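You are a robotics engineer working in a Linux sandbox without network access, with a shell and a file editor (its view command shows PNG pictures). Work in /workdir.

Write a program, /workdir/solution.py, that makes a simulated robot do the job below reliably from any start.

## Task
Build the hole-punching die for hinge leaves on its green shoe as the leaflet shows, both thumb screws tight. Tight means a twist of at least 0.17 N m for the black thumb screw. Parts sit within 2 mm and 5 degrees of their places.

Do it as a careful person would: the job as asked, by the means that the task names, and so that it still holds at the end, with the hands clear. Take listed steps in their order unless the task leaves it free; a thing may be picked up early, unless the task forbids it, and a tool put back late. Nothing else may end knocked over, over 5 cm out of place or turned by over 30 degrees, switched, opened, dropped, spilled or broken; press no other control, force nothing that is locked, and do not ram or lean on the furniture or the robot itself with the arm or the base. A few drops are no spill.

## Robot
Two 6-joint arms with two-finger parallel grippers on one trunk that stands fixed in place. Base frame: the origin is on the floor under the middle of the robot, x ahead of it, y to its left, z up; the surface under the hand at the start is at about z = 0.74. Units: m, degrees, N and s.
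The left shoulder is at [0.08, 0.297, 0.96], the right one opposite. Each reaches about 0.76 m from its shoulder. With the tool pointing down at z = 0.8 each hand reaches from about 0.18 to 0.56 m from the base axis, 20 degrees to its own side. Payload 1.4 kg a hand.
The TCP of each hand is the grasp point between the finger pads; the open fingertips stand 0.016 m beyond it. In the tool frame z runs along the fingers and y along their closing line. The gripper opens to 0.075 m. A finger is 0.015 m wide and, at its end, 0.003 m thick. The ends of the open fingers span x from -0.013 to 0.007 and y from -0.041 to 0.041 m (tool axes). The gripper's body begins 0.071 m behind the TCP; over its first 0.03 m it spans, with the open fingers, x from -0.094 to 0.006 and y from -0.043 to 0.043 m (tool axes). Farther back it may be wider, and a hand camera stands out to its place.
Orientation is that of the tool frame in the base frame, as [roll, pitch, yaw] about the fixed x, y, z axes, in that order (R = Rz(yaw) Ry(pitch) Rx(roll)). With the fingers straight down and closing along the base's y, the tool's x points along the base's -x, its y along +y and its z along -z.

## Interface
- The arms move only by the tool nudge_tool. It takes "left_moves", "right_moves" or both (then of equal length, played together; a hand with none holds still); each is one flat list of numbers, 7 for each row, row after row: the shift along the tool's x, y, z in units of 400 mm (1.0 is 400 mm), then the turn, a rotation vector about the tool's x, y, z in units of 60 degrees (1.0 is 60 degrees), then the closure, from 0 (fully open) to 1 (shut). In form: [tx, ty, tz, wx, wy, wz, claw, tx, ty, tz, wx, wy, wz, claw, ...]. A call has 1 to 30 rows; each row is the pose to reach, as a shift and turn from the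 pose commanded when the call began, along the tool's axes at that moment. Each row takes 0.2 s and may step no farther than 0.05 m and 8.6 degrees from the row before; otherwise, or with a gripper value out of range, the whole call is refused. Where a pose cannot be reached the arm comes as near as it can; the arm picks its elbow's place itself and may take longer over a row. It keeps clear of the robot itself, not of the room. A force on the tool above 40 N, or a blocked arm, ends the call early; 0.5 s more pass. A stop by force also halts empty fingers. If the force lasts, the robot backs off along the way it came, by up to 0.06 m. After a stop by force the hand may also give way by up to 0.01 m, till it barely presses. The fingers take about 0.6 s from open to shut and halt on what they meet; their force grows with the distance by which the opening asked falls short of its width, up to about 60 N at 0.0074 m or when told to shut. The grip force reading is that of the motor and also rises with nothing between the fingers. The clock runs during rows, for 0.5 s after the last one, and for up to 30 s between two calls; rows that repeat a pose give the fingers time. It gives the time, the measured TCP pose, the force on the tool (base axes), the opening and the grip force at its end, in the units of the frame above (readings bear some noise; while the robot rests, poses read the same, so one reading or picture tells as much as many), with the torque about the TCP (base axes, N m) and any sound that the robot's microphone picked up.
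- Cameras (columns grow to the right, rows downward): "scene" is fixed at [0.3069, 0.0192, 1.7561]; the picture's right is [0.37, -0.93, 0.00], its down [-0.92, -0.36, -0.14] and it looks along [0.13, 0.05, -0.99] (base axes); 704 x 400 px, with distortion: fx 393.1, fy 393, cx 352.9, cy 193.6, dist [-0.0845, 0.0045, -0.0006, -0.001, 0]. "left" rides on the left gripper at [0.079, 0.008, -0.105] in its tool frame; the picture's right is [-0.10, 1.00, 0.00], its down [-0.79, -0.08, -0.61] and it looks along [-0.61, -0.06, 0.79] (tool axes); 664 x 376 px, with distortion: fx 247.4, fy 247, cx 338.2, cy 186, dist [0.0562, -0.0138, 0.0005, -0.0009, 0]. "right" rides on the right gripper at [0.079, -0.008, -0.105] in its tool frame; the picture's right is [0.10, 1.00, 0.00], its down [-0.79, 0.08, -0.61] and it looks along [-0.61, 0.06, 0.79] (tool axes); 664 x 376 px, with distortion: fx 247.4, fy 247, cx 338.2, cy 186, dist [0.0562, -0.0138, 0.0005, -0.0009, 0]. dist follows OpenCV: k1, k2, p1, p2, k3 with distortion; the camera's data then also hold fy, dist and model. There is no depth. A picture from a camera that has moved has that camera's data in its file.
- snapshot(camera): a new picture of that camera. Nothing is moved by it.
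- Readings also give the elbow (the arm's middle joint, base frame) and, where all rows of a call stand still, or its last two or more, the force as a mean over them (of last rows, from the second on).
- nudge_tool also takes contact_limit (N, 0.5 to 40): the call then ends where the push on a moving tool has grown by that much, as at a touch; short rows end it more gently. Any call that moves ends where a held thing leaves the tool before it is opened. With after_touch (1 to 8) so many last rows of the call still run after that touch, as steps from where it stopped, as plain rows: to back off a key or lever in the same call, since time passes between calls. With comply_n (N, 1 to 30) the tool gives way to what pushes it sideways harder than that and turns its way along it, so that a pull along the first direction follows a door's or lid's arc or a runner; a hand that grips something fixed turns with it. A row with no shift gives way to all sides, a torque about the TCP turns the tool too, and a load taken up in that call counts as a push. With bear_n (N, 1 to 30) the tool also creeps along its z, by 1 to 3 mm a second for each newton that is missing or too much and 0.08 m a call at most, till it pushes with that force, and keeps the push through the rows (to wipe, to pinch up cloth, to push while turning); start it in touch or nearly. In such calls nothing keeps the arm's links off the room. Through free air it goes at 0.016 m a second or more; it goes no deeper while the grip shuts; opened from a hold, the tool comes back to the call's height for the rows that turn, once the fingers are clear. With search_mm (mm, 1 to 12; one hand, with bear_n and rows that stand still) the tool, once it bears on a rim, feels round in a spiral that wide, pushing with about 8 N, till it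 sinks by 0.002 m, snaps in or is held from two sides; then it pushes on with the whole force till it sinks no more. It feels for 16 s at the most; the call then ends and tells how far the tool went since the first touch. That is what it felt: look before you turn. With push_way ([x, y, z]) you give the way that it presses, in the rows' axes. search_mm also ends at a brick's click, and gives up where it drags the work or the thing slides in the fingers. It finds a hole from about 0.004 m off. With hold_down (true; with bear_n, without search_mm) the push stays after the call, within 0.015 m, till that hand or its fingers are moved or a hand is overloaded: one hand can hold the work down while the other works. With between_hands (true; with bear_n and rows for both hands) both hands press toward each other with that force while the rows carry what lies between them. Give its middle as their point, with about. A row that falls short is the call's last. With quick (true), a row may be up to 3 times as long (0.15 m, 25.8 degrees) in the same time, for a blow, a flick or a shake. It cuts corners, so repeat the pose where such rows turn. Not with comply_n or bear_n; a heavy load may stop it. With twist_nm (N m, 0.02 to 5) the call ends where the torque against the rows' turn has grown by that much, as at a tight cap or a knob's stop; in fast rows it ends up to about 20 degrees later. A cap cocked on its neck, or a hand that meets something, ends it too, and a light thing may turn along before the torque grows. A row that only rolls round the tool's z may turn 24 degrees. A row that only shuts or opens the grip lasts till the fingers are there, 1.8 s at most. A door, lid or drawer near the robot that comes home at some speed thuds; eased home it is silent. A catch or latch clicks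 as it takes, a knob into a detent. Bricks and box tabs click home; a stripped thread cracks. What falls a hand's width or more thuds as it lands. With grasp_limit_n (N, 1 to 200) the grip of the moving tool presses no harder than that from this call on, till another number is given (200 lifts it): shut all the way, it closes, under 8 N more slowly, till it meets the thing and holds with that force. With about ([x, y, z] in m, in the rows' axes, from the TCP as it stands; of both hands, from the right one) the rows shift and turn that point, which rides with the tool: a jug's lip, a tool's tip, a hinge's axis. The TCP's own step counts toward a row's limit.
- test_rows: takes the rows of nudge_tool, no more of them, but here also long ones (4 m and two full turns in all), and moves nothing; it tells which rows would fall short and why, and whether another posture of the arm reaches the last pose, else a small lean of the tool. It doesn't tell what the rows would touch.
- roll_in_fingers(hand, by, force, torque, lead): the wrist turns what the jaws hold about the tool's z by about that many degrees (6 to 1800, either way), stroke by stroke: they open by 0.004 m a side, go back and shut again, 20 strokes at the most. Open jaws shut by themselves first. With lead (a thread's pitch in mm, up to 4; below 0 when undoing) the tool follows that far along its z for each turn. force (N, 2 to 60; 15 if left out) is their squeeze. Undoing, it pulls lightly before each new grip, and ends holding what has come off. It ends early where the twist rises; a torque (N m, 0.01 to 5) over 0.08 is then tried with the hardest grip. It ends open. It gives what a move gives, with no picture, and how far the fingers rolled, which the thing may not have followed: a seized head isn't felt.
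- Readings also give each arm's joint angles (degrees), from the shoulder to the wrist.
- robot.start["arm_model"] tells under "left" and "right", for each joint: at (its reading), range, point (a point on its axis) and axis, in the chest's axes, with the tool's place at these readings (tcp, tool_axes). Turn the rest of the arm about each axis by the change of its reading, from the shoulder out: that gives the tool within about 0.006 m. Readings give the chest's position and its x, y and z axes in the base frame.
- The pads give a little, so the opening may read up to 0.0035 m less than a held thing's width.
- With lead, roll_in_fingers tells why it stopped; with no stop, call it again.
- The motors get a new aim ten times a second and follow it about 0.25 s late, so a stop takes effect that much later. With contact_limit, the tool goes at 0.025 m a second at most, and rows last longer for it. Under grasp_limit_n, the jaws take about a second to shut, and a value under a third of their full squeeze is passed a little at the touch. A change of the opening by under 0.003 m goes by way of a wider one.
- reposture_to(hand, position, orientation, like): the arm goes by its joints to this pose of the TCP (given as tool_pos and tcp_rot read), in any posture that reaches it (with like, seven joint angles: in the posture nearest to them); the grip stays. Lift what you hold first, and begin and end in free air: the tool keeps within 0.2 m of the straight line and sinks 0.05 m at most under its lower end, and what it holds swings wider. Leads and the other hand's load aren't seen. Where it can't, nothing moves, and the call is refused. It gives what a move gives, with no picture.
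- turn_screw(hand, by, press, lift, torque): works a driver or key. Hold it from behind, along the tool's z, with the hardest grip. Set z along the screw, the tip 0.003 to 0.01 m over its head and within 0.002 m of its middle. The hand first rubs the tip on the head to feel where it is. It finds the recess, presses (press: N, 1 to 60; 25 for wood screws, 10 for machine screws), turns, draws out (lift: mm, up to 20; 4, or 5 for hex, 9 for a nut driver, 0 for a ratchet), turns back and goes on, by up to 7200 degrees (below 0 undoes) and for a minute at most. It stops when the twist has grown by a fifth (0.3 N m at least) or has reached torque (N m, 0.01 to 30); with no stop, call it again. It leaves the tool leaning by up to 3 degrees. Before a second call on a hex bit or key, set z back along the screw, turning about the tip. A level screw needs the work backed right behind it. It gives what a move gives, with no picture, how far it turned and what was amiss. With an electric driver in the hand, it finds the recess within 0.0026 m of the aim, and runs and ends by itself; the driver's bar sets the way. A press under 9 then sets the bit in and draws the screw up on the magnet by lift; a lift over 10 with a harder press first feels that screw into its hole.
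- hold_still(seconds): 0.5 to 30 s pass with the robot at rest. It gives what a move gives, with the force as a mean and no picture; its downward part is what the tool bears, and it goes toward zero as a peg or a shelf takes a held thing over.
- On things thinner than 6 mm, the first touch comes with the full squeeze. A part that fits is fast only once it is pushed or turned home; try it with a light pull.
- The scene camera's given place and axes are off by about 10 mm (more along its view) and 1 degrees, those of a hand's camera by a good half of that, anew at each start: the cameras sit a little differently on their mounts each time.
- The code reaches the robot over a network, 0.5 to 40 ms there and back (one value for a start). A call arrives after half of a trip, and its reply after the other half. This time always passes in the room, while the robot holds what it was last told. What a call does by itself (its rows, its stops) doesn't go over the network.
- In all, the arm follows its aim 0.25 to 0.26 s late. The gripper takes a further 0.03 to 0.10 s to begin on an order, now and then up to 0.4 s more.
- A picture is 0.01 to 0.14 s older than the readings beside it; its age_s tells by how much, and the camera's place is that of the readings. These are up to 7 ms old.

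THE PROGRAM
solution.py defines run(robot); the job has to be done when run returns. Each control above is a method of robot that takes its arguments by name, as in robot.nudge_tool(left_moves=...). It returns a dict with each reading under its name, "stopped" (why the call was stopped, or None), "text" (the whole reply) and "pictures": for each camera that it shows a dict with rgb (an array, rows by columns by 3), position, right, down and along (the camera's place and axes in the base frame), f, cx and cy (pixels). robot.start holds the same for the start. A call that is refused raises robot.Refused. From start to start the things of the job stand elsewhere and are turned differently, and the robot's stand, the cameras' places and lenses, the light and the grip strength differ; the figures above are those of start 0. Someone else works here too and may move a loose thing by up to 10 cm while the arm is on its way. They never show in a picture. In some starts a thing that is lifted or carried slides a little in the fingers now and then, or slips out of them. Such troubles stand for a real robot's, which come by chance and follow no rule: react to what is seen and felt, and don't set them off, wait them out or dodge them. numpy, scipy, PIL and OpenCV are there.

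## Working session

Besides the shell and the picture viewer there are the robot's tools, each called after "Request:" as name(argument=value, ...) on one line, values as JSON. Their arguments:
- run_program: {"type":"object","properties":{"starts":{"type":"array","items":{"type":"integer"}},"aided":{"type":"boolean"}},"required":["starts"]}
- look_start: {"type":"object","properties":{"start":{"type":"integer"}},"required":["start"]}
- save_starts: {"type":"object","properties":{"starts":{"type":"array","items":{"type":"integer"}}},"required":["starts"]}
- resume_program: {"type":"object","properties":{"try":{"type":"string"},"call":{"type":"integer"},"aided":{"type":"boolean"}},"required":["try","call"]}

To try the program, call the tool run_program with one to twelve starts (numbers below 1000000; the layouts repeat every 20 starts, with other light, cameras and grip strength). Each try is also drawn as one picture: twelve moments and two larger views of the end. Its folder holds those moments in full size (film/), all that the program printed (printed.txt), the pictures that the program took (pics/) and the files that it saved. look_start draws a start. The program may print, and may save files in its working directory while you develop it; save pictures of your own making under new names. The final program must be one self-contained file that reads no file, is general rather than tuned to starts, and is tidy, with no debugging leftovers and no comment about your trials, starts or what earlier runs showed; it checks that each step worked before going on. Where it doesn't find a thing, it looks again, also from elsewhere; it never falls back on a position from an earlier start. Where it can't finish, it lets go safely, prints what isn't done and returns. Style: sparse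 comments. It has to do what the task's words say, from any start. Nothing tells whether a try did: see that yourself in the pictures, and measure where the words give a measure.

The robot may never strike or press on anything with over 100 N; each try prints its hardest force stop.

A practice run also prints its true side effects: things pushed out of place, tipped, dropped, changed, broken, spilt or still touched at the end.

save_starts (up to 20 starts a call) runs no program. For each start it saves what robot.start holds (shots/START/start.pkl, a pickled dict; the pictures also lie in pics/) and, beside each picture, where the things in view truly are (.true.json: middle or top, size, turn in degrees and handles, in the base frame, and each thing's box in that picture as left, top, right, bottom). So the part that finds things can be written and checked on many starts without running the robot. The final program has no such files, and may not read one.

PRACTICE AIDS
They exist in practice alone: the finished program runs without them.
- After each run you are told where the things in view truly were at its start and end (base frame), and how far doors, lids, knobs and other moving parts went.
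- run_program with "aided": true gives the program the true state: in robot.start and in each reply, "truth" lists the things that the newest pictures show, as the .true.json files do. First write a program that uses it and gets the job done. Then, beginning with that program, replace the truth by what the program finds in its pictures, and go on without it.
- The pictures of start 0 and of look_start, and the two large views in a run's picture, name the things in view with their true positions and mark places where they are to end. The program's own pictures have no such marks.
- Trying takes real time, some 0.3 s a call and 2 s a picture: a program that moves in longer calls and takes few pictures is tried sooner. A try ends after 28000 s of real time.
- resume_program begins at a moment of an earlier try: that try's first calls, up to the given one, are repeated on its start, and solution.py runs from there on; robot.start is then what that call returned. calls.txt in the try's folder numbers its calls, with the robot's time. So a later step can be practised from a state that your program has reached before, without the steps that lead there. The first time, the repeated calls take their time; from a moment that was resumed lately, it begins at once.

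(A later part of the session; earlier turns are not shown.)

```bash
cd /workdir; cat src/c_arm.py
```

```text
# ---------------------------------------------------------------- arms

OFFSET, SAG, PLAY, GAIN, DRIFT, BASE, MOUNT = (slice(6 * i, 6 * i + 6) for i in range(7))
DRIFT_SIGMA = np.array([.05, .05, .07, .1, .1, .1])
STIFFNESS = np.array([80, 80, 80, 10, 10, 10.]) * DEG
HAND_SOLIDS = [Solid(corners((-94, 8), (-48, 48), (-69, -150))), Solid(corners((66, 100), (-26, 26), (-95, -126))),
               Solid(corners((8, 70), (-16, 16), (-103, -121)))]
FULL_OPENING = .075
GRIP = 45
# A joint trails its command by friction, friction under load, an offset and sag under load.
LEAD = np.array([[.42, 0, 0, 0], [.9, .06, -.1, 0], [.7, .04, -.2, 0], [.8, 0, -.1, 0], [.7, 0, 0, 0], [.62, 0, 0, 0]])
LEAD_SIGMA = np.array([[.1, 0, .05, 0], [.3, .04, .2, .04], [.2, .05, .2, .05], [.2, .1, .2, .2], [.15, .1, .1, .2], [.15, .1, .1, .2]])
LEAD_SCATTER = np.array([.06, .25, .2, .15, .15, .15])


class Trouble(Exception):
    pass


class State:
    """What the motors of one arm read."""

    def __init__(self, q, lag, opening, force):
        self.q, self.lag, self.opening, self.force = q, lag, opening, force


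class Arm:
    def __init__(self, robot, world, name):
        self.robot, self.world, self.name = robot, world, name
        self.side = 1 if name == 'left' else -1
        self.errors = np.zeros(42)
        self.errors[SAG] = [.05, .03, .03, .4, .4, .3]
        self.errors[PLAY] = [.14, .04, .02, .04, .1, .08]
        sigma = np.r_[[1, 1, 1.3, 1.8, 1.5, 1.5], [.02, .06, .15, .3, .3, .2], [.03, .03, .03, .04, .04, .04],
                      [.006] * 6, DRIFT_SIGMA, [.003] * 3, [.003] * 3, [.004] * 3, [.007] * 3]
        self.slot = world.add_states(np.diag(sigma ** 2))
        world.arms.append(self)
        along = unit(np.array([-.6094, -.0597 * self.side, .7906]))
        down = unit(cross(along, np.array([-.0975 * self.side, .9952, 0])))
        self.mount = np.array([.079, .0076 * self.side, -.1045]), np.c_[cross(down, along), down, along]
        self.lead = LEAD.copy()
        self.lead_covariance = [np.diag(sigma ** 2) for sigma in LEAD_SIGMA]
        self.trim = np.zeros(3)
        self.adrift = True
        self.held = None
        self.claw = 0.
        self.state = None
        self.read(robot.start)
        self.command = self.state.q.copy()

    # What is known about the pose

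    def read(self, reply, force=np.zeros(3), via=None):
        q = np.delete(reply[self.name + '_joint angles'], 2)
        p, R, points, axes = forward(self.side, q)
        read_R = Rotation.from_euler('xyz', reply[self.name + '_tcp_rot'], degrees=True).as_matrix()
        weight = 1 / np.array([1e-4] * 3 + [1e-3] * 3)
        J = jacobian(p, points, axes) * weight[:, None]
        miss = np.r_[reply[self.name + '_tool_pos'] - p, rotvec(read_R @ R.T)] * weight
        q = q + np.linalg.solve(J.T @ J + np.eye(6) / .04 ** 2, J.T @ miss)
        lag = np.zeros(6) if self.state is None else self.lag_at(q, via)
        if self.state is not None:
            self.wander(q - self.state.q)
        self.state = State(q, lag, reply[self.name + '_grip_width'], force + self.weight())
        self.twist = reply[self.name + '_torque'][2]
        self.felt = np.array(reply.get(self.name + '_mean force', reply[self.name + '_wrist_force']))  # DEV

    def weight(self):
        return -9.8 * UP * (self.held.shape.mass if self.held else 0)

    def lag_at(self, q, via):
        """Where each joint stands in its backlash, from -1 to 1, once it has gone to q, last turning back at via."""
        lag, before = self.state.lag, self.state.q
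        for after in (q,) if via is None else (via, q):
            lag, before = np.clip(lag + (after - before) / np.maximum(self.errors[PLAY], .03), -1, 1), after
        return lag

    def wander(self, step):
        """Lets the part of the joint errors that follows no rule change with the way gone."""
        if abs(step).max() < .01:
            return
        kept = np.exp(-norm(step) / 25 - .02)
        k = slice(self.slot.start + DRIFT.start, self.slot.start + DRIFT.stop)
        P = self.world.P
        P[k] *= kept
        P[:, k] *= kept
        P[k, k] += np.diag(DRIFT_SIGMA ** 2 * (1 - kept ** 2))
        self.errors[DRIFT] *= kept

    def correct(self, change):
        self.errors += change[self.slot]

    def error_terms(self, state):
        p, R, points, axes = forward(self.side, state.q)
        torque = gravity_torque(R, points, axes) + (cross(p - points, state.force) * axes).sum(1)
        return np.array([np.ones(6), torque, -state.lag, state.q - [0, 60, 80, 20, 90, 0], np.ones(6)])

    def joint_errors(self, terms):
        return (self.errors[:DRIFT.stop].reshape(5, 6) * terms).sum(0)

    def base(self):
        R = rot(self.errors[BASE][3:])
        return self.errors[BASE][:3] + self.shoulder - R @ self.shoulder, R

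    @property
    def shoulder(self):
        return np.array([.06, .3 * self.side, .96])

    def tool(self, state=None):
        """True pose of the tool, and its twist for a change of the filter's state."""
        state = state or self.state
        if not hasattr(state, 'terms'):
            state.terms = self.error_terms(state)
        p, R, points, axes = forward(self.side, state.q + self.joint_errors(state.terms))
        A = np.zeros((6, len(self.world.P)))
        own = A[:, self.slot]
        own[:, :DRIFT.stop] = np.tile(jacobian(p, points, axes), 5) * state.terms.ravel()
        own[:, BASE] = lever(p - self.shoulder)
        shift, turn = self.base()
        return turn @ p + shift, turn @ R, A

    def camera_in_tool(self):
        return self.mount[0] + self.errors[MOUNT][:3], rot(self.errors[MOUNT][3:]) @ self.mount[1]

    def camera(self, state=None):
        p, R, A = self.tool(state)
        cp, cR = self.camera_in_tool()
        A = lever(R @ cp) @ A
        A[:, self.slot][:, MOUNT] = twice(R)
        return p + R @ cp, R @ cR, A

    def solids(self, state=None, whole=True):
        state = state or self.state
        p, R, _ = self.tool(state)
        fingers = [(solid, p + R[:, 1] * sign * state.opening / 2, R) for sign in (1, -1) for solid in FINGER_SOLIDS[sign]]
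        return fingers + [(solid, p, R) for solid in HAND_SOLIDS if whole]

    def angles(self, p, R):
        """Roughly the readings for a pose or for a stack of poses; nan where it is out of reach."""
        shift, turn = self.base()
        return inverse(self.side, (p - shift) @ turn, turn.T @ R) - self.errors[OFFSET]

    def joints_for(self, p, R, before=None):
        """The readings at which the tool truly has this pose."""
        rough, before = self.angles(p, R), before or self.state
        if np.isnan(rough).any():
            raise Trouble('a pose is out of reach')
        free = rough + self.errors[OFFSET] - self.joint_errors(self.error_terms(State(rough, before.lag, 0, self.weight())))
        lag = np.where(abs(free - before.q) > .03, np.sign(free - before.q), before.lag)
        return State(free + self.errors[PLAY] * (lag - before.lag), lag, before.opening, self.weight())

    def look(self):
        return View(self.robot.snapshot(camera=self.name)['pictures'][self.name], self)

    def calibrate_mount(self, views):
        """Finds how the camera sits on the hand from the fingers' outline in the mean of some pictures."""
        view = views[-1]
        mean = View({'rgb': np.mean([v.rgb for v in views], 0).astype(np.uint8), 'f': view.focal[0], 'fy': view.focal[1],
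                     'cx': view.centre[0], 'cy': view.centre[1], 'dist': view.dist}, self)
        mean.state = view.state
        lines = []
        for sign in (1, -1):
            V = (FINGER_OUTLINE + [0, view.state.opening / MM / 2, 0]) * [1, sign, 1]
            lines += [segment(V[i], V[i + 1], 2.5) for i in (0, 1, 2, 4, 5, 6)]
        lines = np.vstack(lines) * MM
        for _ in range(3):
            mean.locate()
            outline = Outline(mean, None, self.tool(view.state), lines, np.zeros(len(lines), bool))
            outline.prepare()
            change, learnt = self.world.align([outline])
            self.world.correct(change)
        self.world.P -= (learnt + learnt.T) / 2

    # Motion

    def moves(self, rows):
        p0, R0 = forward(self.side, self.command)[:2]
        poses = [forward(self.side, q)[:2] for q in rows]
        return {self.name + '_moves': [float(x) for p, R in poses
                                       for x in (*(R0.T @ (p - p0) / .4), *(rotvec(R0.T @ R) / DEG / 60), self.claw)]}

    def send(self, commands, force=np.zeros(3), via=None, **options):
        """Plays joint commands as rows, cut into steps that the tool accepts."""
        rows, before = [], self.command
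        last = forward(self.side, before)[:2]
        for q in commands:
            p, R = forward(self.side, q)[:2]
            count = int(max(norm(p - last[0]) / .045, norm(rotvec(last[1].T @ R)) / DEG / 7.8)) + 1
            rows += [before + (q - before) * (k + 1) / count for k in range(count)]
            before, last = q, (p, R)
        for i in range(0, len(rows), 30):
            reply = self.robot.nudge_tool(**self.moves(rows[i:i + 30]), **options)
            self.command = rows[i:i + 30][-1]
            self.read(reply, force, via if i + 30 >= len(rows) else None)
            if reply['stopped'] or 'out of reach' in reply['text']:
                self.command, self.adrift = self.rest(self.state.q), True
                raise Trouble(reply['stopped'] or 'the arm fell short')
        return reply

    def reposture(self, q):
        """Goes to joint readings by an absolute order, after which the commanded pose is known again."""
        p, R = forward(self.side, q)[:2]
        orientation = Rotation.from_matrix(R).as_euler('xyz', degrees=True)
        self.read(self.robot.reposture_to(hand=self.name, position=p.tolist(), orientation=orientation.tolist(),
                                          like=np.insert(q, 2, 0).tolist()))
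        self.command, self.adrift = q, False

    def allows(self, path):
        """Whether the robot's own body leaves room for these joint readings."""
        try:
            return "robot's body" not in self.robot.test_rows(**self.moves(path))['text']
        except self.robot.Refused:
            return True

    def give(self, q, force):
        """By how much the joints yield to a force on the tool."""
        p, _, points, axes = forward(self.side, q)
        return (cross(p - points, force) * axes).sum(1) / STIFFNESS

    def lead_terms(self, q, way):
        _, R, points, axes = forward(self.side, q)
        torque = gravity_torque(R, points, axes)
        return np.c_[way, way * abs(torque), np.ones(6), torque]

    def rest(self, q, way=np.zeros(6)):
        """The command under which the joints come to q, going this way against their friction."""
        return q + (self.lead_terms(q, way) * self.lead).sum(1) - self.give(q, self.weight())

    def learn_lead(self, command, stretch):
        q, way = self.state.q, np.sign(stretch)
        terms, miss = self.lead_terms(q, way), command - self.rest(q, way)
        for j in np.flatnonzero((abs(stretch) > 1) & (abs(miss) < 1.5)):
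            spread = self.lead_covariance[j] @ terms[j]
            gain = spread / (terms[j] @ spread + LEAD_SCATTER[j] ** 2)
            self.lead[j] += gain * miss[j]
            self.lead_covariance[j] -= np.outer(gain, spread)

    def learn_trim(self, miss):
        """Takes in by how much (shift and yaw) a landing fell short of its aim."""
        most = np.array([2.5 * MM, 2.5 * MM, 1.2 * DEG])
        self.trim = np.clip(self.trim + .4 * np.clip(miss, -most, most), -1.5 * most, 1.5 * most)

    def leading(self, path, push=0.):
        """Commands that take the joints through a path while the tool pushes down, and each joint's last stretch."""
        commands, stretch, before = [], np.zeros(6), self.state.q
        for q in path:
            step = (q - before) * (abs(q - before) > .03)
            stretch, before = step + stretch * (step * stretch >= 0), before + step
            commands.append(self.rest(q, np.sign(stretch)) - self.give(q, push * UP))
        return commands, stretch

    def turning_point(self, path, stretch):
        return np.where(abs(stretch) > .5, path[-1] - stretch, self.state.q)

    def follow(self, path, hold=3, trim=0.):
        """Goes through joint readings and eases the motors there. Returns by how much the joints fell short."""
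        commands, stretch = self.leading(path)
        commands = [c + trim for c in commands]
        self.send(commands + commands[-1:] * hold + [self.rest(path[-1])], via=self.turning_point(path, stretch))
        if hold >= 2:
            self.learn_lead(commands[-1], stretch)
        return path[-1] - self.state.q

    def line(self, *legs, state=None):
        """Joint readings along straight legs, each given by the true pose at its end and the length of its steps."""
        state = state or self.state
        p0, R0, _ = self.tool(state)
        path = []
        for p, R, step in legs:
            w = rotvec(R0.T @ R)
            count = int(max(norm(p - p0) / step, norm(w) / DEG / 6)) + 1
            for t in (np.arange(count) + 1) / count:
                state = self.joints_for(p0 + (p - p0) * t, R0 @ rot(w * t), state)
                path.append(state.q)
            p0, R0 = p, R
        return path

    def approach(self, p, R):
        """Joint readings that come down on a pose, each joint from the same side every time, so that its friction repeats."""
        tip, _, points, axes = forward(self.side, self.joints_for(p, R).q)
        J = jacobian(tip, points, axes)[:3]
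        step = np.array([.9, 2, 2, 0, 0, 1.8])
        step[3:5] = np.linalg.lstsq(J[:2, 3:5], -J[:2] @ step, rcond=.2)[0]
        step[3:5] = np.copysign(abs(step[3:5]).clip(1, 6), step[3:5])
        q = self.joints_for(p, R, State(self.joints_for(p, R).q - step, -np.sign(step), 0, self.weight())).q
        descent = [np.clip(q - step * t, JOINT_LOW, JOINT_HIGH) for t in (1, 1, *np.linspace(1, 0, 7))]
        return self.line((p + 12 * MM * UP, R, .012)) + descent

    def bear(self, path, push=0.):
        """Goes through joint readings toward something, and stays against it."""
        commands, stretch = self.leading(path, push)
        self.send(commands + commands[-1:] * 2, push * UP, self.turning_point(path, stretch))

    def press(self, more):
        """Pushes down harder by so many N."""
        change = -self.give(self.state.q, more * UP)
        self.send([self.command + change * t for t in (.35, .7, 1, 1, 1)], self.state.force - self.weight() + more * UP)

    def ease(self):
        self.send([(self.command + self.rest(self.state.q)) / 2] + [self.rest(self.state.q)] * 2)

    def spans(self, body):
        return -4 * MM < self.state.opening - body.shape.width < (2 if body.shape.round else 18) * MM

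    def set_opening(self, opening):
        self.claw = float(np.clip(1 - opening / FULL_OPENING, 0, 1))

    def grip(self, opening, force=GRIP):
        self.set_opening(opening)
        self.send([self.command] * 2, grasp_limit_n=force)
```

```bash
cd /workdir; cat src/d_find.py
```

```text
# ---------------------------------------------------------------- finding things

# The two colour differences of each kind, and how far they stray.
COLOURS = {'shoe': (-33, 6, 12), 'rack': (8, 19, 12), 'tray': (8, 19, 12), 'leaflet': (-4, 0, 12), 'bush': (13, 50, 20),
           'spring': (62, 32, 25), 'top plate': (-30, -52, 20), 'die plate': (-7, -8, 8), 'punch plate': (-4, 0, 9),
           'screw': (-6, -7, 9), 'punch': (-4, 0, 15), 'dowel': (0, 6, 20), 'pillar': (0, 6, 20)}
FIXTURES = {'shoe': SHOE_TOP, 'rack': SHOE_TOP, 'tray': .758, 'leaflet': TABLE}
SPOTS = {'shoe': corners((-25, 25), (-60, 60), (0,)), 'rack': corners((-40, 25), (-60, 50), (0,)),
         'tray': corners((-100, 0, 100), (-85, 85), (-12,)), 'leaflet': corners((5,), (-30, 0, 30), (9.4,))}
RACK_DEPTH = .014
TABLE_EDGE = .17


def holes_for(shape):
    """Where the foot of a part stands in each hole of the rack that takes it."""
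    return [np.array([x * MM, y * MM, -RACK_DEPTH]) for x, y, r in RACK_HOLES if 0 < r * MM - shape.shaft < 1.1 * MM and shape.height > .03]


def colour_match(kind, pixels):
    red, yellow, spread = COLOURS[kind]
    bright = pixels[..., 0] > 490 if kind == 'leaflet' else 1
    return bright * np.exp(-((pixels[..., 1] - red) ** 2 + (pixels[..., 2] - yellow) ** 2) / (2 * spread ** 2))


def colour_spots(kind):
    shape = SHAPES[kind]
    if kind in SPOTS:
        return SPOTS[kind] * MM
    if shape.round:
        return np.outer([.3, .55, .8], UP) * shape.height
    return corners((-.3, .3), (-.35, 0, .35), (1,)) * [shape.width, shape.length, shape.height]


class Search:
    """Looks for things in several views at once, leaving out what the known things explain."""

    def __init__(self, world, views, middle=(.5, 0), half=(.32, .6)):
        self.world, self.views = world, views
        self.middle, self.half = np.array(middle[:2]), np.array(half)
        self.refresh()

    def refresh(self):
        self.fields, self.masks = {}, {}
        placed = self.world.lying()
        self.relief = Relief([b for b in placed if not b.shape.round])
        for view in self.views:
            mask = view.inside(np.indices(view.size[::-1], np.int16)[::-1].transpose(1, 2, 0)).astype(np.uint8)
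            known = [(s, *b.pose()[:2]) for b in placed if b.kind not in FIXTURES for s in b.shape.solids]
            for solid, p, R in view.fingers + known:
                C = (solid.points @ R.T + p - view.p) @ view.R
                if C[:, 2].min() > .01:
                    hull = cv2.convexHull(view.pixel(C).round().astype(np.int32))
                    cv2.fillConvexPoly(mask, hull, 0)
                    cv2.polylines(mask, [hull], True, 0, 3)
            for body in placed:
                if body.kind in FIXTURES:
                    lines = body.shape.lines
                    ends = (lines[:, None, :3] + lines[:, None, 3:] * [[-.5], [.5]]) @ body.R.T + body.p
                    ends = ends[((ends - view.p) @ view.R[:, 2] > .03).all(1)]
                    cv2.polylines(mask, list(view.project(ends).round().astype(np.int32)), False, 0, 2)
            self.masks[view] = Field(mask[..., None].astype(np.float32), 1)

    def field(self, view, blur):
        if (view, blur) not in self.fields:
            mask = self.masks[view].values()
            edges = cv2.GaussianBlur(view.edge_field(.6).values() * mask, (0, 0), blur) * (blur ** 2 + 1) ** .5
            self.fields[view, blur] = Field(np.dstack([edges, mask]), 2.54)
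        return self.fields[view, blur]

    def worth(self, view, P, size):
        """How much a view tells about things of this size at P."""
        C = (P - view.p) @ view.R
        distance = norm(C, axis=-1)
        near = (abs(view.pixel(C) - view.centre) < view.size / 2 + (250 * size / distance)[..., None]).all(-1)
        return np.minimum((.25 + size) / distance, 1.3) ** 2 * (near & (C[..., 2] > .03) & (distance < .56 + size))

    def colour(self, kind, P, R):
        spots = P[:, None] + colour_spots(kind) @ R.transpose(0, 2, 1)
        total, weight = np.zeros(len(P)), np.full(len(P), .1)
        for view in self.views:
            w = self.worth(view, P, SHAPES[kind].reach)
            k = np.flatnonzero(w)
            uv = view.project(spots[k])
            seen = self.masks[view].at(uv)[..., 0] * w[k, None]
            total[k] += (seen * colour_match(kind, view.image.at(uv))).mean(1)
            weight[k] += seen.mean(1)
        return total / weight

    def edges(self, kind, P, R, blur):
        """How well the views bear out the outline at each of these poses."""
        shape = SHAPES[kind]
        total, weight = np.zeros(len(P)), np.full(len(P), min(.7, .15 * len(self.views)))
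        floor = np.minimum(self.relief.height(P), P[:, 2] + RACK_DEPTH + 3 * MM) if shape.round else None
        for view in self.views:
            w = self.worth(view, P, shape.reach)
            k = np.flatnonzero(w)
            if not len(k):
                continue
            lines, shown, spin = shape.sketch(apply(R[k].transpose(0, 2, 1), view.p - P[k]))
            to_camera = (view.R.T @ R[k] @ yawed(spin / DEG)).transpose(0, 2, 1).astype(np.float32)
            C = lines[..., :3] @ to_camera + ((P[k] - view.p) @ view.R).astype(np.float32)[:, None]
            step = lines[..., 3:] @ to_camera
            if shape.round:
                shown = lines[..., 2] * R[k, 2, 2, None] > (floor[k] - P[k, 2] - 2 * MM)[:, None] - 9 * (R[k, 2, 2, None] < .95)
            tx, ty = (step[..., i] - C[..., i] / np.maximum(C[..., 2], .01) * step[..., 2] for i in (0, 1))
            length = np.hypot(tx, ty) + 1e-9
            field = self.field(view, blur).at(view.pixel(C))
            seen = field[..., 2] * shown * (C[..., 2] > .02) * length
            scale = w[k] / ((length * shown).sum(1) + 1e-9)
            total[k] += scale * (seen * (field[..., 0] * (ty * ty - tx * tx) - field[..., 1] * 2 * tx * ty) / length ** 2).sum(1)
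            weight[k] += scale * seen.sum(1)
        return total / weight

    def score(self, kind, P, R, blur):
        """Edges and colour together. A lying part does not count where its edges run on to both sides."""
        edges, shape = self.edges(kind, P, R, blur), SHAPES[kind]
        if shape.round and (abs(R[:, 2, 2]) < .5).any():
            ahead = R[..., 2] * [1, 1, 0] * shape.height * (abs(R[:, 2, 2, None]) < .5)
            beyond = np.minimum(self.edges(kind, P + ahead, R, blur), self.edges(kind, P - ahead, R, blur))
            edges -= np.maximum(beyond, 0) * ahead.any(1)
        return edges * (.4 + .6 * np.minimum(1.5 * self.colour(kind, P, R), 1))

    def grid(self, step):
        x, y = (np.arange(m - h, m + h, step) for m, h in zip(self.middle, self.half))
        x = x[x > TABLE_EDGE]
        P = np.stack(np.broadcast_arrays(x[:, None], y, 0), -1).reshape(-1, 3)
        P[:, 2] = self.relief.height(P)
        return P

    def cluttered(self, step, count, heights):
        """The places on the table and the flat things over which most unexplained edges show."""
        P = self.grid(step)
        for leaflet in self.world.all('leaflet'):
            P = P[leaflet.shape.solids[0].distance((P - leaflet.p) @ leaflet.R) > 4 * MM]
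        total, weight = np.zeros(len(P)), np.full(len(P), .2)
        for view in self.views:
            mask = self.masks[view].values()[..., 0]
            clutter = cv2.GaussianBlur(norm(view.edge_field(.6).values(), axis=2) * mask, (0, 0), 4)
            w = self.worth(view, P, .02)
            k = np.flatnonzero(w)
            found = Field(np.dstack([np.sqrt(clutter), mask]), 1).at(view.project(P[k, None] + np.outer(heights, UP)))
            total[k] += w[k] * found.prod(2).mean(1)
            weight[k] += w[k] * found[..., 1].mean(1)
        return P[np.argsort(-total / weight)[:count]]

    def climb(self, kind, P, R, shift, turn, blurs):
        """Improves poses by trial, shifting them and turning them about their middles. Returns them as finds, best first."""
        random, centre, count = self.world.random, SHAPES[kind].centre, 40
        for i, blur in enumerate(blurs):
            noise = random.normal(size=(len(P), count, 6)) * .7 ** i * (random.random((len(P), count, 6)) < .6)
            noise[:, 0] = 0
            turns = Rotation.from_rotvec((noise[..., 3:] * turn * DEG).reshape(-1, 3)).as_matrix()
            Rs = R.repeat(count, 0) @ turns
            Ps = ((P + R @ centre)[:, None] + noise[..., :3] * shift * MM).reshape(-1, 3) - Rs @ centre
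            scores = self.edges(kind, Ps, Rs, blur).reshape(-1, count)
            best = scores.argmax(1) + count * np.arange(len(P))
            P, R = Ps[best], Rs[best]
        return sorted(zip(self.score(kind, P, R, 1), [kind] * len(P), P, R), key=lambda found: -found[0])

    def best(self, kind, P, R, shift, turn, blurs, count, likeness=.2):
        """The few best poses, after improving those that stand out among the given ones."""
        if len(P):
            colour = self.colour(kind, P, R)
            P, R = P[colour > likeness], R[colour > likeness]
        if not len(P):
            return []
        scores = np.concatenate([self.score(kind, P[i:i + 1000], R[i:i + 1000], blurs[0]) for i in range(0, len(P), 1000)])
        middles, chosen = P + R @ SHAPES[kind].centre, []
        while len(chosen) < count and scores.max() > .03:
            chosen.append(scores.argmax())
            scores[norm(middles - middles[chosen[-1]], axis=1) < .014] = 0
        return self.climb(kind, P[chosen], R[chosen], shift, turn, blurs) if chosen else []

    def fixture(self, kind, yaws):
        P, R = self.grid(10 * MM) * [1, 1, 0] + FIXTURES[kind] * UP, yawed(np.mean(yaws))
        P = P[self.relief.height(P[:, None] + colour_spots(kind) @ R.T).max(1) < TABLE + MM]
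        P = P[self.colour(kind, P, np.tile(R, (len(P), 1, 1))) > (.3 if len(yaws) > 1 else 0)]
        P, R = P.repeat(len(yaws), 0), np.tile(yawed(yaws), (len(P), 1, 1))
        return self.best(kind, P, R, [5, 8, 0], [0, 0, 2], (4, 4, 4, 2, 2, 2, 1, 1), 8, .05)

    def resting(self, kind, places, turns):
        """Poses with each of the turns and the middle over each of the places."""
        return (places[:, None] + SHAPES[kind].resting(turns)).reshape(-1, 3), np.tile(turns, (len(places), 1, 1))

    def plate(self, kind, everywhere):
        places = self.grid(8 * MM)
        places[:, 2] = self.relief.height(places, .04)
        places = places[places[:, 2] < .8]
        if not everywhere:
            places = places[abs(places[:, 2] - FIXTURES['tray']) < 2 * MM]
        places = places[self.colour(kind, *self.resting(kind, places, EYE[None])) > .1]
        turns = yawed(np.arange(0, 180, 7.5) if everywhere else np.arange(-15, 16, 5))
        free = everywhere * np.array([4, 7])
        return self.best(kind, *self.resting(kind, places, turns), [4, 4, 4 * everywhere], [*free, 3],
                         (4, 4, 4, 2, 2, 2, 2, 1, 1, 1), 8)

    def standing(self, kind, places):
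        return self.best(kind, *self.resting(kind, places, EYE[None]), [1.5, 1.5, .5], [3, 3, 0], (2, 2, 1, 1, 1), 12)

    def in_rack(self, kind):
        P = np.array([rack.point(*hole) for rack in self.world.all('rack') for hole in holes_for(SHAPES[kind])])
        P = P[(abs(P[:, :2] - self.middle) < self.half).all(1)]
        return self.best(kind, P, np.tile(EYE, (len(P), 1, 1)), [.7, .7, 0], [2, 2, 0], (2, 1, 1), 9)

    def fallen(self, kind, places):
        shape = SHAPES[kind]
        turns = yawed(np.arange(0, 180 if shape.even else 360, 15)) @ turned(1, shape.lying)
        turns = turns if shape.even else np.vstack([turns, turned(1, [180])])
        return self.best(kind, *self.resting(kind, places, turns), [2.5, 2.5, 1], [7, 2.5, 0], (3, 3, 2, 2, 2, 1, 1, 1), 12)

    def rethink(self, kind, p, R):
        """The best of the poses that are easily taken for one another: a plate rolled, a lying part slid or reversed."""
        centre, blurs = SHAPES[kind].centre, (2, 2, 2, 1, 1, 1)
        if not SHAPES[kind].round:
            turns = R @ turned(1, np.arange(-28, 29, 7))
            return self.climb(kind, p + (R - turns) @ centre, turns, 2, [1.5, 4, 1], blurs)[0]
        if abs(R[2, 2]) > .5:
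            return self.score(kind, p[None], R[None], 1)[0], kind, p, R
        turns, slides = (yawed([0, 180]) @ R).repeat(9, 0), np.outer(np.tile(np.arange(-12, 13, 3), 2) * MM, R[:, 2] * [1, 1, 0])
        return self.climb(kind, p + (R - turns) @ centre + slides, turns, [1, 1, .8], [3, 2, 0], blurs)[0]

    def adopt(self, found, wanted, least):
        """Takes the best finds into the world while their kind is wanted and nothing else explains them."""
        handicap = lambda kind, p, R: .06 * (self.world.doubted(kind, p) + (R[2, 2] < .5))
        for score, kind, p, R in sorted(found, key=lambda f: handicap(*f[1:]) - f[0]):
            if score > least and kind in wanted and self.is_free(kind, p, R):
                score, _, p, R = self.rethink(kind, p, R)
                if score > least + handicap(kind, p, R):
                    self.world.add(kind, p, R, 2, 2 if SHAPES[kind].round else 1).score = score
                    wanted.remove(kind)
                    self.refresh()

    def is_free(self, kind, p, R):
        middle = p + R @ SHAPES[kind].centre
        return all(solid.distance((middle - b.pose()[0]) @ b.pose()[1]) > 4 * MM
                   for b in self.world.bodies if b.kind not in FIXTURES for solid in b.shape.solids)

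    def parts(self, wanted):
        """Finds what it can of the wanted kinds, and strikes those from the list."""
        for everywhere in (False, True):
            for kind in [k for k in wanted if not SHAPES[k].round and (everywhere or k != 'top plate')]:
                self.adopt(self.plate(kind, everywhere), wanted, .4)
        self.adopt([f for k in sorted({'pillar', 'dowel'} & set(wanted)) for f in self.in_rack(k)], wanted, .12)
        for least in (.42, .3, .2):
            kinds = sorted({k for k in wanted if SHAPES[k].round})
            places = self.cluttered(3 * MM, 9000, (.008, .018, .036))
            found = [f for k in kinds for f in self.standing(k, places)]
            if least < .4 or len(wanted) < 4:
                places = self.cluttered(5 * MM, 800, (.006,))
                found += [f for k in kinds for f in self.fallen(k, places)]
            self.adopt(found, wanted, least)
```

```bash
cd /workdir; cat src/e_plan.py
```

```text
# ---------------------------------------------------------------- planning

def finger_points():
    """Points on the back of one finger, in its own frame."""
    points = []
    for z in (16, 12, 7, 1, -6, -14, -23, -33, -45, -58, -71):
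        back, thick = np.interp(z, (-71, -10.5, 16), (-84, -30, -7)), np.interp(z, (-71, -10.5, 16), (33, 7.8, 2.8))
        points += [(x, thick, z) for x in np.linspace(back, 6, int((6 - back) / 9) + 2)] + [(back, 0, z), (6, 0, z)]
    return np.array(points) * MM


FINGER_POINTS = finger_points()
HAND_POINTS = MM * np.vstack([corners(np.linspace(-94, 8, 8), np.linspace(-45, 45, 7), (-70,)),
                              corners((-94, 8), np.linspace(-48, 48, 7), (-88, -106, -125, -150)),
                              corners((-60, -26), (-48, 48), (-100, -150)), corners((20, 35, 50), (-14, 14), (-103,)),
                              corners((66, 83, 100), (-24, -8, 8, 24), (-95, -126)),
                              corners((-85, -44, 0, 35), (-35, 0, 35), (-175, -215))])
ARM_SPHERES = np.array([(0, 0, 0), (-10, 0, -45), (0, 0, -90), (-70, 0, -90), (85, 0, -115), (0, 0, -166), (-44, 0, -166)]) * MM
ARM_RADII = np.array([20, 40, 50, 50, 30, 45, 40, 40, 40, 40, 40]) * MM
ARM_GAP = .04
NO_WAY = 1e3


def both_fingers(opening):
    """Points on the fingers at one opening, or at each of several."""
    points = FINGER_POINTS + np.multiply.outer(opening, EYE[1] / 2)[..., None, :]
    return np.concatenate([points, points * [1, -1, 1]], -2)


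def placed(points, p, R):
    return points.astype(np.float32) @ R.swapaxes(-1, -2).astype(np.float32) + p[..., None, :].astype(np.float32)


def depth_in(relief, X, margin):
    """How far each set of points must rise to clear the things by this margin."""
    return (relief.height(X, margin) - X[..., 2]).max(-1)


def spheres(side, q, p, R):
    """Centres of spheres that cover hand, wrist and forearm."""
    hand = placed(ARM_SPHERES, p, R)
    out = yawed(-side * q[..., 0])[..., 0]
    upper, last = (np.sin(a * DEG)[..., None] * out + np.cos(a * DEG)[..., None] * UP for a in (q[..., 1], q[..., 1:4].sum(-1)))
    elbow, wrist = np.array([.06, .3 * side, .96]) + .02 * out + .264 * upper, hand[..., -1, :] - .074 * last
    return np.concatenate([hand] + [(wrist + (elbow - wrist) * t)[..., None, :] for t in (0, .25, .5, .75)], -2)


def spheres_along(arm, path):
    poses = [forward(arm.side, q)[:2] for q in path]
    return spheres(arm.side, np.array(path), np.array([p for p, _ in poses]), np.array([R for _, R in poses]))


def gap_between(many, others):
    """For each pose of one arm, the least gap to any of the poses of the other."""
    radii = np.tile(ARM_RADII, len(others))
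    return (norm(many[:, :, None] - others.reshape(-1, 3), axis=-1) - ARM_RADII[:, None] - radii).min((1, 2))


def trunk_room(centres):
    """Roughly how far wrist and camera stay from the trunk."""
    wrist, camera = centres[..., 6, :], centres[..., 4, :]
    return np.minimum(np.hypot(wrist[..., 0] - .12, np.maximum(wrist[..., 2] - .97, 0) * .6) - .125,
                      np.hypot(camera[..., 0] - .09, np.maximum(.88 - camera[..., 2], 0)) - .06)


def posture_cost(arm, p, R, lift, least_room=4):
    """How awkward tool poses are for an arm, which must also rise by lift."""
    q = arm.angles(p, R)
    room = np.minimum(joint_room(q), joint_room(arm.angles(p + lift * UP, R)))
    q = np.nan_to_num(q)
    trunk = trunk_room(spheres(arm.side, q, p, R))
    tilt = lean(-R[..., 2])
    cost = (tilt / 35) ** 2 * (1 + (R[..., 2, 0] > 0)) + (q[..., 5] / 90) ** 2 + (np.maximum(16 - room, 0) / 6) ** 2
    cost += (np.maximum(58 - q[..., 2], 0) / 14) ** 2
    cost += np.maximum(.015 - trunk, 0) * 100 + np.maximum(-arm.side * p[..., 1], 0) * 5
    return np.where((room > least_room) & (trunk > -.03), cost, NO_WAY)


def pad_cover(points, p, R):
    """For each tool pose, how many of the points lie between the pads."""
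    x, _, z = np.moveaxis((points - p[:, None]).astype(np.float32) @ R.astype(np.float32) / MM, -1, 0)
    inset = np.minimum(np.minimum(6 - x, 16 - z), (x + 7 + .87 * (16 - z)) * .75)
    return (np.clip(inset / 2 + .5, 0, 1) * (z > -12)).sum(1)


class Grasps:
    """Ways to hold a part: tool poses in its frame, each of which may be spun about its z."""

    def __init__(self, p, R, cost, spins, given=False):
        self.p, self.R, self.cost, self.spins, self.given = p, R, cost, yawed(spins), given

    @classmethod
    def of_round(cls, shape):
        tilt, depth, tip = (a.ravel() for a in np.meshgrid(np.arange(-135, 136, 7.5), (-6, -4, -2, 0, 2, 5, 8, 12), range(3)))
        R = tool_axes(0, tilt)
        p = np.outer(shape.height - depth * MM, UP) - apply(R, np.array([(-1, 0, 8), (-4.5, 0, 13.5), (3.5, 0, 13.5)])[tip] * MM)
        widest = shape.pieces[(shape.pieces[:, ::2] == shape.radius).all(1)][0]
        contact = pad_cover(np.outer(np.arange(widest[1], widest[3], .5 * MM), UP), p, R) / 2
        good = contact > 4.2
        return cls(p[good], R[good], (12 / contact[good]) ** 2, np.arange(0, 360, 10))

    @classmethod
    def of_plate(cls, shape):
        """Across the width; askew or rolled ones serve to fetch a plate from the edge of the reach."""
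        tilt, rise, roll, askew = (a.ravel() for a in np.meshgrid(np.arange(-45, 53, 7.5), (-1, 2, 4, 6), (-12, -6, 0, 6, 12),
                                                                  (-28, -14, 0, 14, 28)))
        R = turned(1, roll) @ tool_axes(90 + askew, tilt)
        p = (np.outer(rise, UP) - apply(R, np.c_[6.5 * np.sign(tilt) - .5, 0 * tilt, 0 * tilt + 16])) * MM
        contact = np.min([pad_cover(corners((x,), np.arange(-50, 50, 2) * MM, np.arange(1, shape.height / MM, 2) * MM), p, R)
                          for x in (-shape.width / 2, shape.width / 2)], 0) / 4
        good, along = contact > 3, np.array([-45, -30, -18, -8, 0, 8, 18, 30, 45])
        cost = (12 / contact[good]) ** 2 + abs(roll[good]) / 2 + abs(askew[good]) / 3
        p = p[good] + np.outer(along, EYE[1])[:, None] * MM
        return cls(np.vstack(p), np.tile(R[good], (len(along), 1, 1)), np.hstack(cost + (along[:, None] / 9) ** 2), [0, 180])

    @classmethod
    def in_hand(cls, body):
        return cls((-body.p @ body.R)[None], body.R.T[None], np.zeros(1), np.arange(0, 360, 5 if body.shape.round else 180), True)

    def at(self, p, R):
        """Tool poses for every grasp and spin."""
        turn = (R @ self.spins)[None]
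        return p + apply(turn, self.p[:, None]), turn @ self.R[:, None]


class Station:
    """A pose at which a part is taken or left, with the cost of each way of holding it there."""

    def __init__(self, body, p, R, lift, taking, guided=False):
        self.world, self.shape, self.p, self.R = body.world, body.shape, p, R
        self.lift, self.taking, self.guided = lift, taking, guided
        others = self.world.lying(but=body)
        middle = p + R @ body.shape.centre
        self.near = Relief(others, middle, (.13, .17), MM)
        self.far = Relief(others, middle, (.3, .3), 3 * MM)
        for solid in body.shape.solids:
            self.far.add(solid, p, R)
        self.gaps = (7 * MM, 3 * MM) if taking else (4 * MM, 2 * MM)

    def slant(self, R):
        """The angle between the fingers' closing line and the width of a plate."""
        return np.arccos(abs(R[..., 1] @ self.R[:, 0]).clip(.5, 1)) * (not self.shape.round)

    def crowding(self, p, R):
        """The cost of nearness to other things, and the opening that the fingers should have."""
        X = placed(HAND_POINTS, p, R)
        room = -depth_in(self.far, X, 6 * MM)
        cost = np.where(room > 2 * MM, np.maximum(.015 - room, 0) * 150 + (depth_in(self.far, X, 15 * MM) > 0), NO_WAY)
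        width = self.shape.width / np.cos(self.slant(R)) + .022 * np.tan(self.slant(R))
        best, openings = np.full(len(p), NO_WAY), width + 2 * self.gaps[0]
        for gap, extra in zip(self.gaps, (0, 1.5)):
            k = np.flatnonzero((cost < NO_WAY) & (best > extra))
            X = placed(both_fingers(width[k] + 2 * gap), p[k], R[k])
            room = -depth_in(self.near, X, MM)
            own = np.where(room > .4 * MM, extra + np.maximum(2 * MM - room, 0) * 500, NO_WAY)
            own += sum(weight * (depth_in(self.near, X, margin * MM) > 0) for margin, weight in ((2, 2), (4, 1), (8, .4)))
            openings[k] = np.where(own < best[k], width[k] + 2 * gap, openings[k])
            best[k] = np.minimum(best[k], own)
        return cost + best, openings

    def opening(self, p, R):
        return self.crowding(p[None], R[None])[1][0]

    def costs(self, grasps, wanted=True):
        """Cost by arm, grasp and spin. More is put up with for a grasp that is already made."""
        p, R = grasps.at(self.p + UP * (3 * MM if grasps.given else 0 if self.taking else MM), self.R)
        total = np.full((2, *p.shape[:2]), NO_WAY)
        fit = abs(R[..., 2, 1]) < .3 if self.shape.round else self.slant(R) < (5 if self.guided else 90) * DEG
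        usable = fit & np.reshape(wanted, (-1, 1)) & (R[..., 2, 2] < -.35) & (p[..., 2] > TABLE)
        p, R = p[usable], R[usable]
        posture = np.array([posture_cost(arm, p, R, self.lift, 1 if grasps.given else 4) for arm in self.world.arms])
        reached = np.flatnonzero(posture.min(0) < NO_WAY)
        for k in np.array_split(reached, len(reached) // 1000 + 1):
            posture[:, k] += self.crowding(p[k], R[k])[0] + (R[k, 2, 1] / .15) ** 2 * self.shape.round
        total[:, usable] = np.minimum(posture, NO_WAY)
        return total


def outer_points(arm):
    opening = max(arm.state.opening, (1 - arm.claw) * FULL_OPENING)
    points = [HAND_POINTS, both_fingers(opening)]
    if arm.held:
        shape = arm.held.shape
        points.append(np.vstack([shape.points, shape.lines[:, :3]]) @ arm.held.R.T + arm.held.p)
    return np.vstack(points)


def raised(arm, relief, p, R):
    """The lowest point above p, within reach, from which the hand and its load are free to move."""
    rise = depth_in(relief, placed(outer_points(arm), p, R), 15 * MM) + 12 * MM
    rises = np.linspace(np.clip(rise, 0, .2), 0, 12)
    reached = joint_room(arm.angles(p + np.outer(rises, UP), np.tile(R, (12, 1, 1)))) > 2
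    return p + UP * rises[reached.argmax()] * reached.any()


def between(corners_of_path, step=5.):
    path = []
    for a, b in zip(corners_of_path, corners_of_path[1:]):
        count = int(abs(b - a).max() / step) + 1
        path += [a + (b - a) * (k + 1) / count for k in range(count)]
    return path


def crossing(arm, relief, start, goal):
    """Joint readings that lead over the things from one raised pose to another."""
    points, best = outer_points(arm), None
    lower = min(start[0][2], goal[0][2])
    for rise in (0, .025, .05, .08, .12, .17):
        for back in (0, .7) if rise else (0,):
            ends = []
            for p, R in (start, goal):
                up = max(lower + rise - p[2], 0)
                ends += [(p, R), (p + up * (UP - back * unit((p - arm.shoulder) * [1, 1, 0])), R)]
            if min(joint_room(arm.angles(*pose)) for pose in ends[1::2]) < 2 and rise:
                continue
            turns = [arm.joints_for(*ends[k]).q for k in (0, 1, 3, 2)]
            samples = between(turns, 1.5)
            p, R = (np.array(x) for x in zip(*(arm.tool(State(q, arm.state.lag, 0, arm.weight()))[:2] for q in samples)))
            depth = depth_in(relief, placed(points, p, R), 12 * MM) + 9 * MM
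            trunk = trunk_room(spheres(arm.side, np.array(samples), p, R))
            cost = np.maximum(depth, 0).sum() * 10 + np.maximum(min(trunk[0], trunk[-1], 0) - trunk, 0).sum()
            if best is None or cost < best[0]:
                best = cost, between(turns[:2]) + between(turns[1:3], 6.5) + between(turns[2:]), depth.max()
            if cost == 0:
                return best[1]
    if best[2] > 8 * MM:
        raise Trouble('there is no free way')
    return best[1]


def in_sight(world, eye, targets, hands, ignore=()):
    """The share of the target points that nothing hides."""
    seen = np.ones(len(targets), bool)
    solids = [(solid, *b.pose()[:2]) for b in world.bodies if b not in ignore for solid in b.shape.solids]
    for solid, p, R in solids + hands:
        seen &= ~solid.hides((eye - p) @ R, (targets - p) @ R, -.3 * MM)
    return seen.mean()


def vantages(arm, relief, target, best_elevation, best_distance):
    """Tool poses from which the arm's camera sees a point past its fingers, with their costs."""
    heading, elevation, distance, aside, above = (a.ravel() for a in np.meshgrid(
        np.arange(-120, 121, 15), (25, 35, 45, 55, 70), (.15, .19, .24, .3, .36), (-35, 0, 35), (14, 27)))
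    R = tool_axes(heading + aside, 52.4 + above - elevation)
    eyes = target - distance[:, None] * (yawed(heading) @ turned(1, elevation))[..., 0]
    p = eyes - R @ arm.mount[0]
    cost = posture_cost(arm, p, R, 0) * .3 + abs(distance - best_distance) * 20 + abs(aside) / 100
    cost += ((elevation - best_elevation) / 25) ** 2
    C = apply((R @ arm.mount[1]).swapaxes(1, 2), target - eyes)
    k = np.flatnonzero((cost < 100) & (abs(C[:, 1] / C[:, 2]) < .6))
    k = k[depth_in(relief, placed(outer_points(arm), p[k], R[k]), 24 * MM) < -.02]
    centres = spheres(arm.side, arm.angles(p[k], R[k]), p[k], R[k])
    free = trunk_room(centres) > .01
    return p[k][free], R[k][free], eyes[k][free], cost[k][free], centres[free]
```

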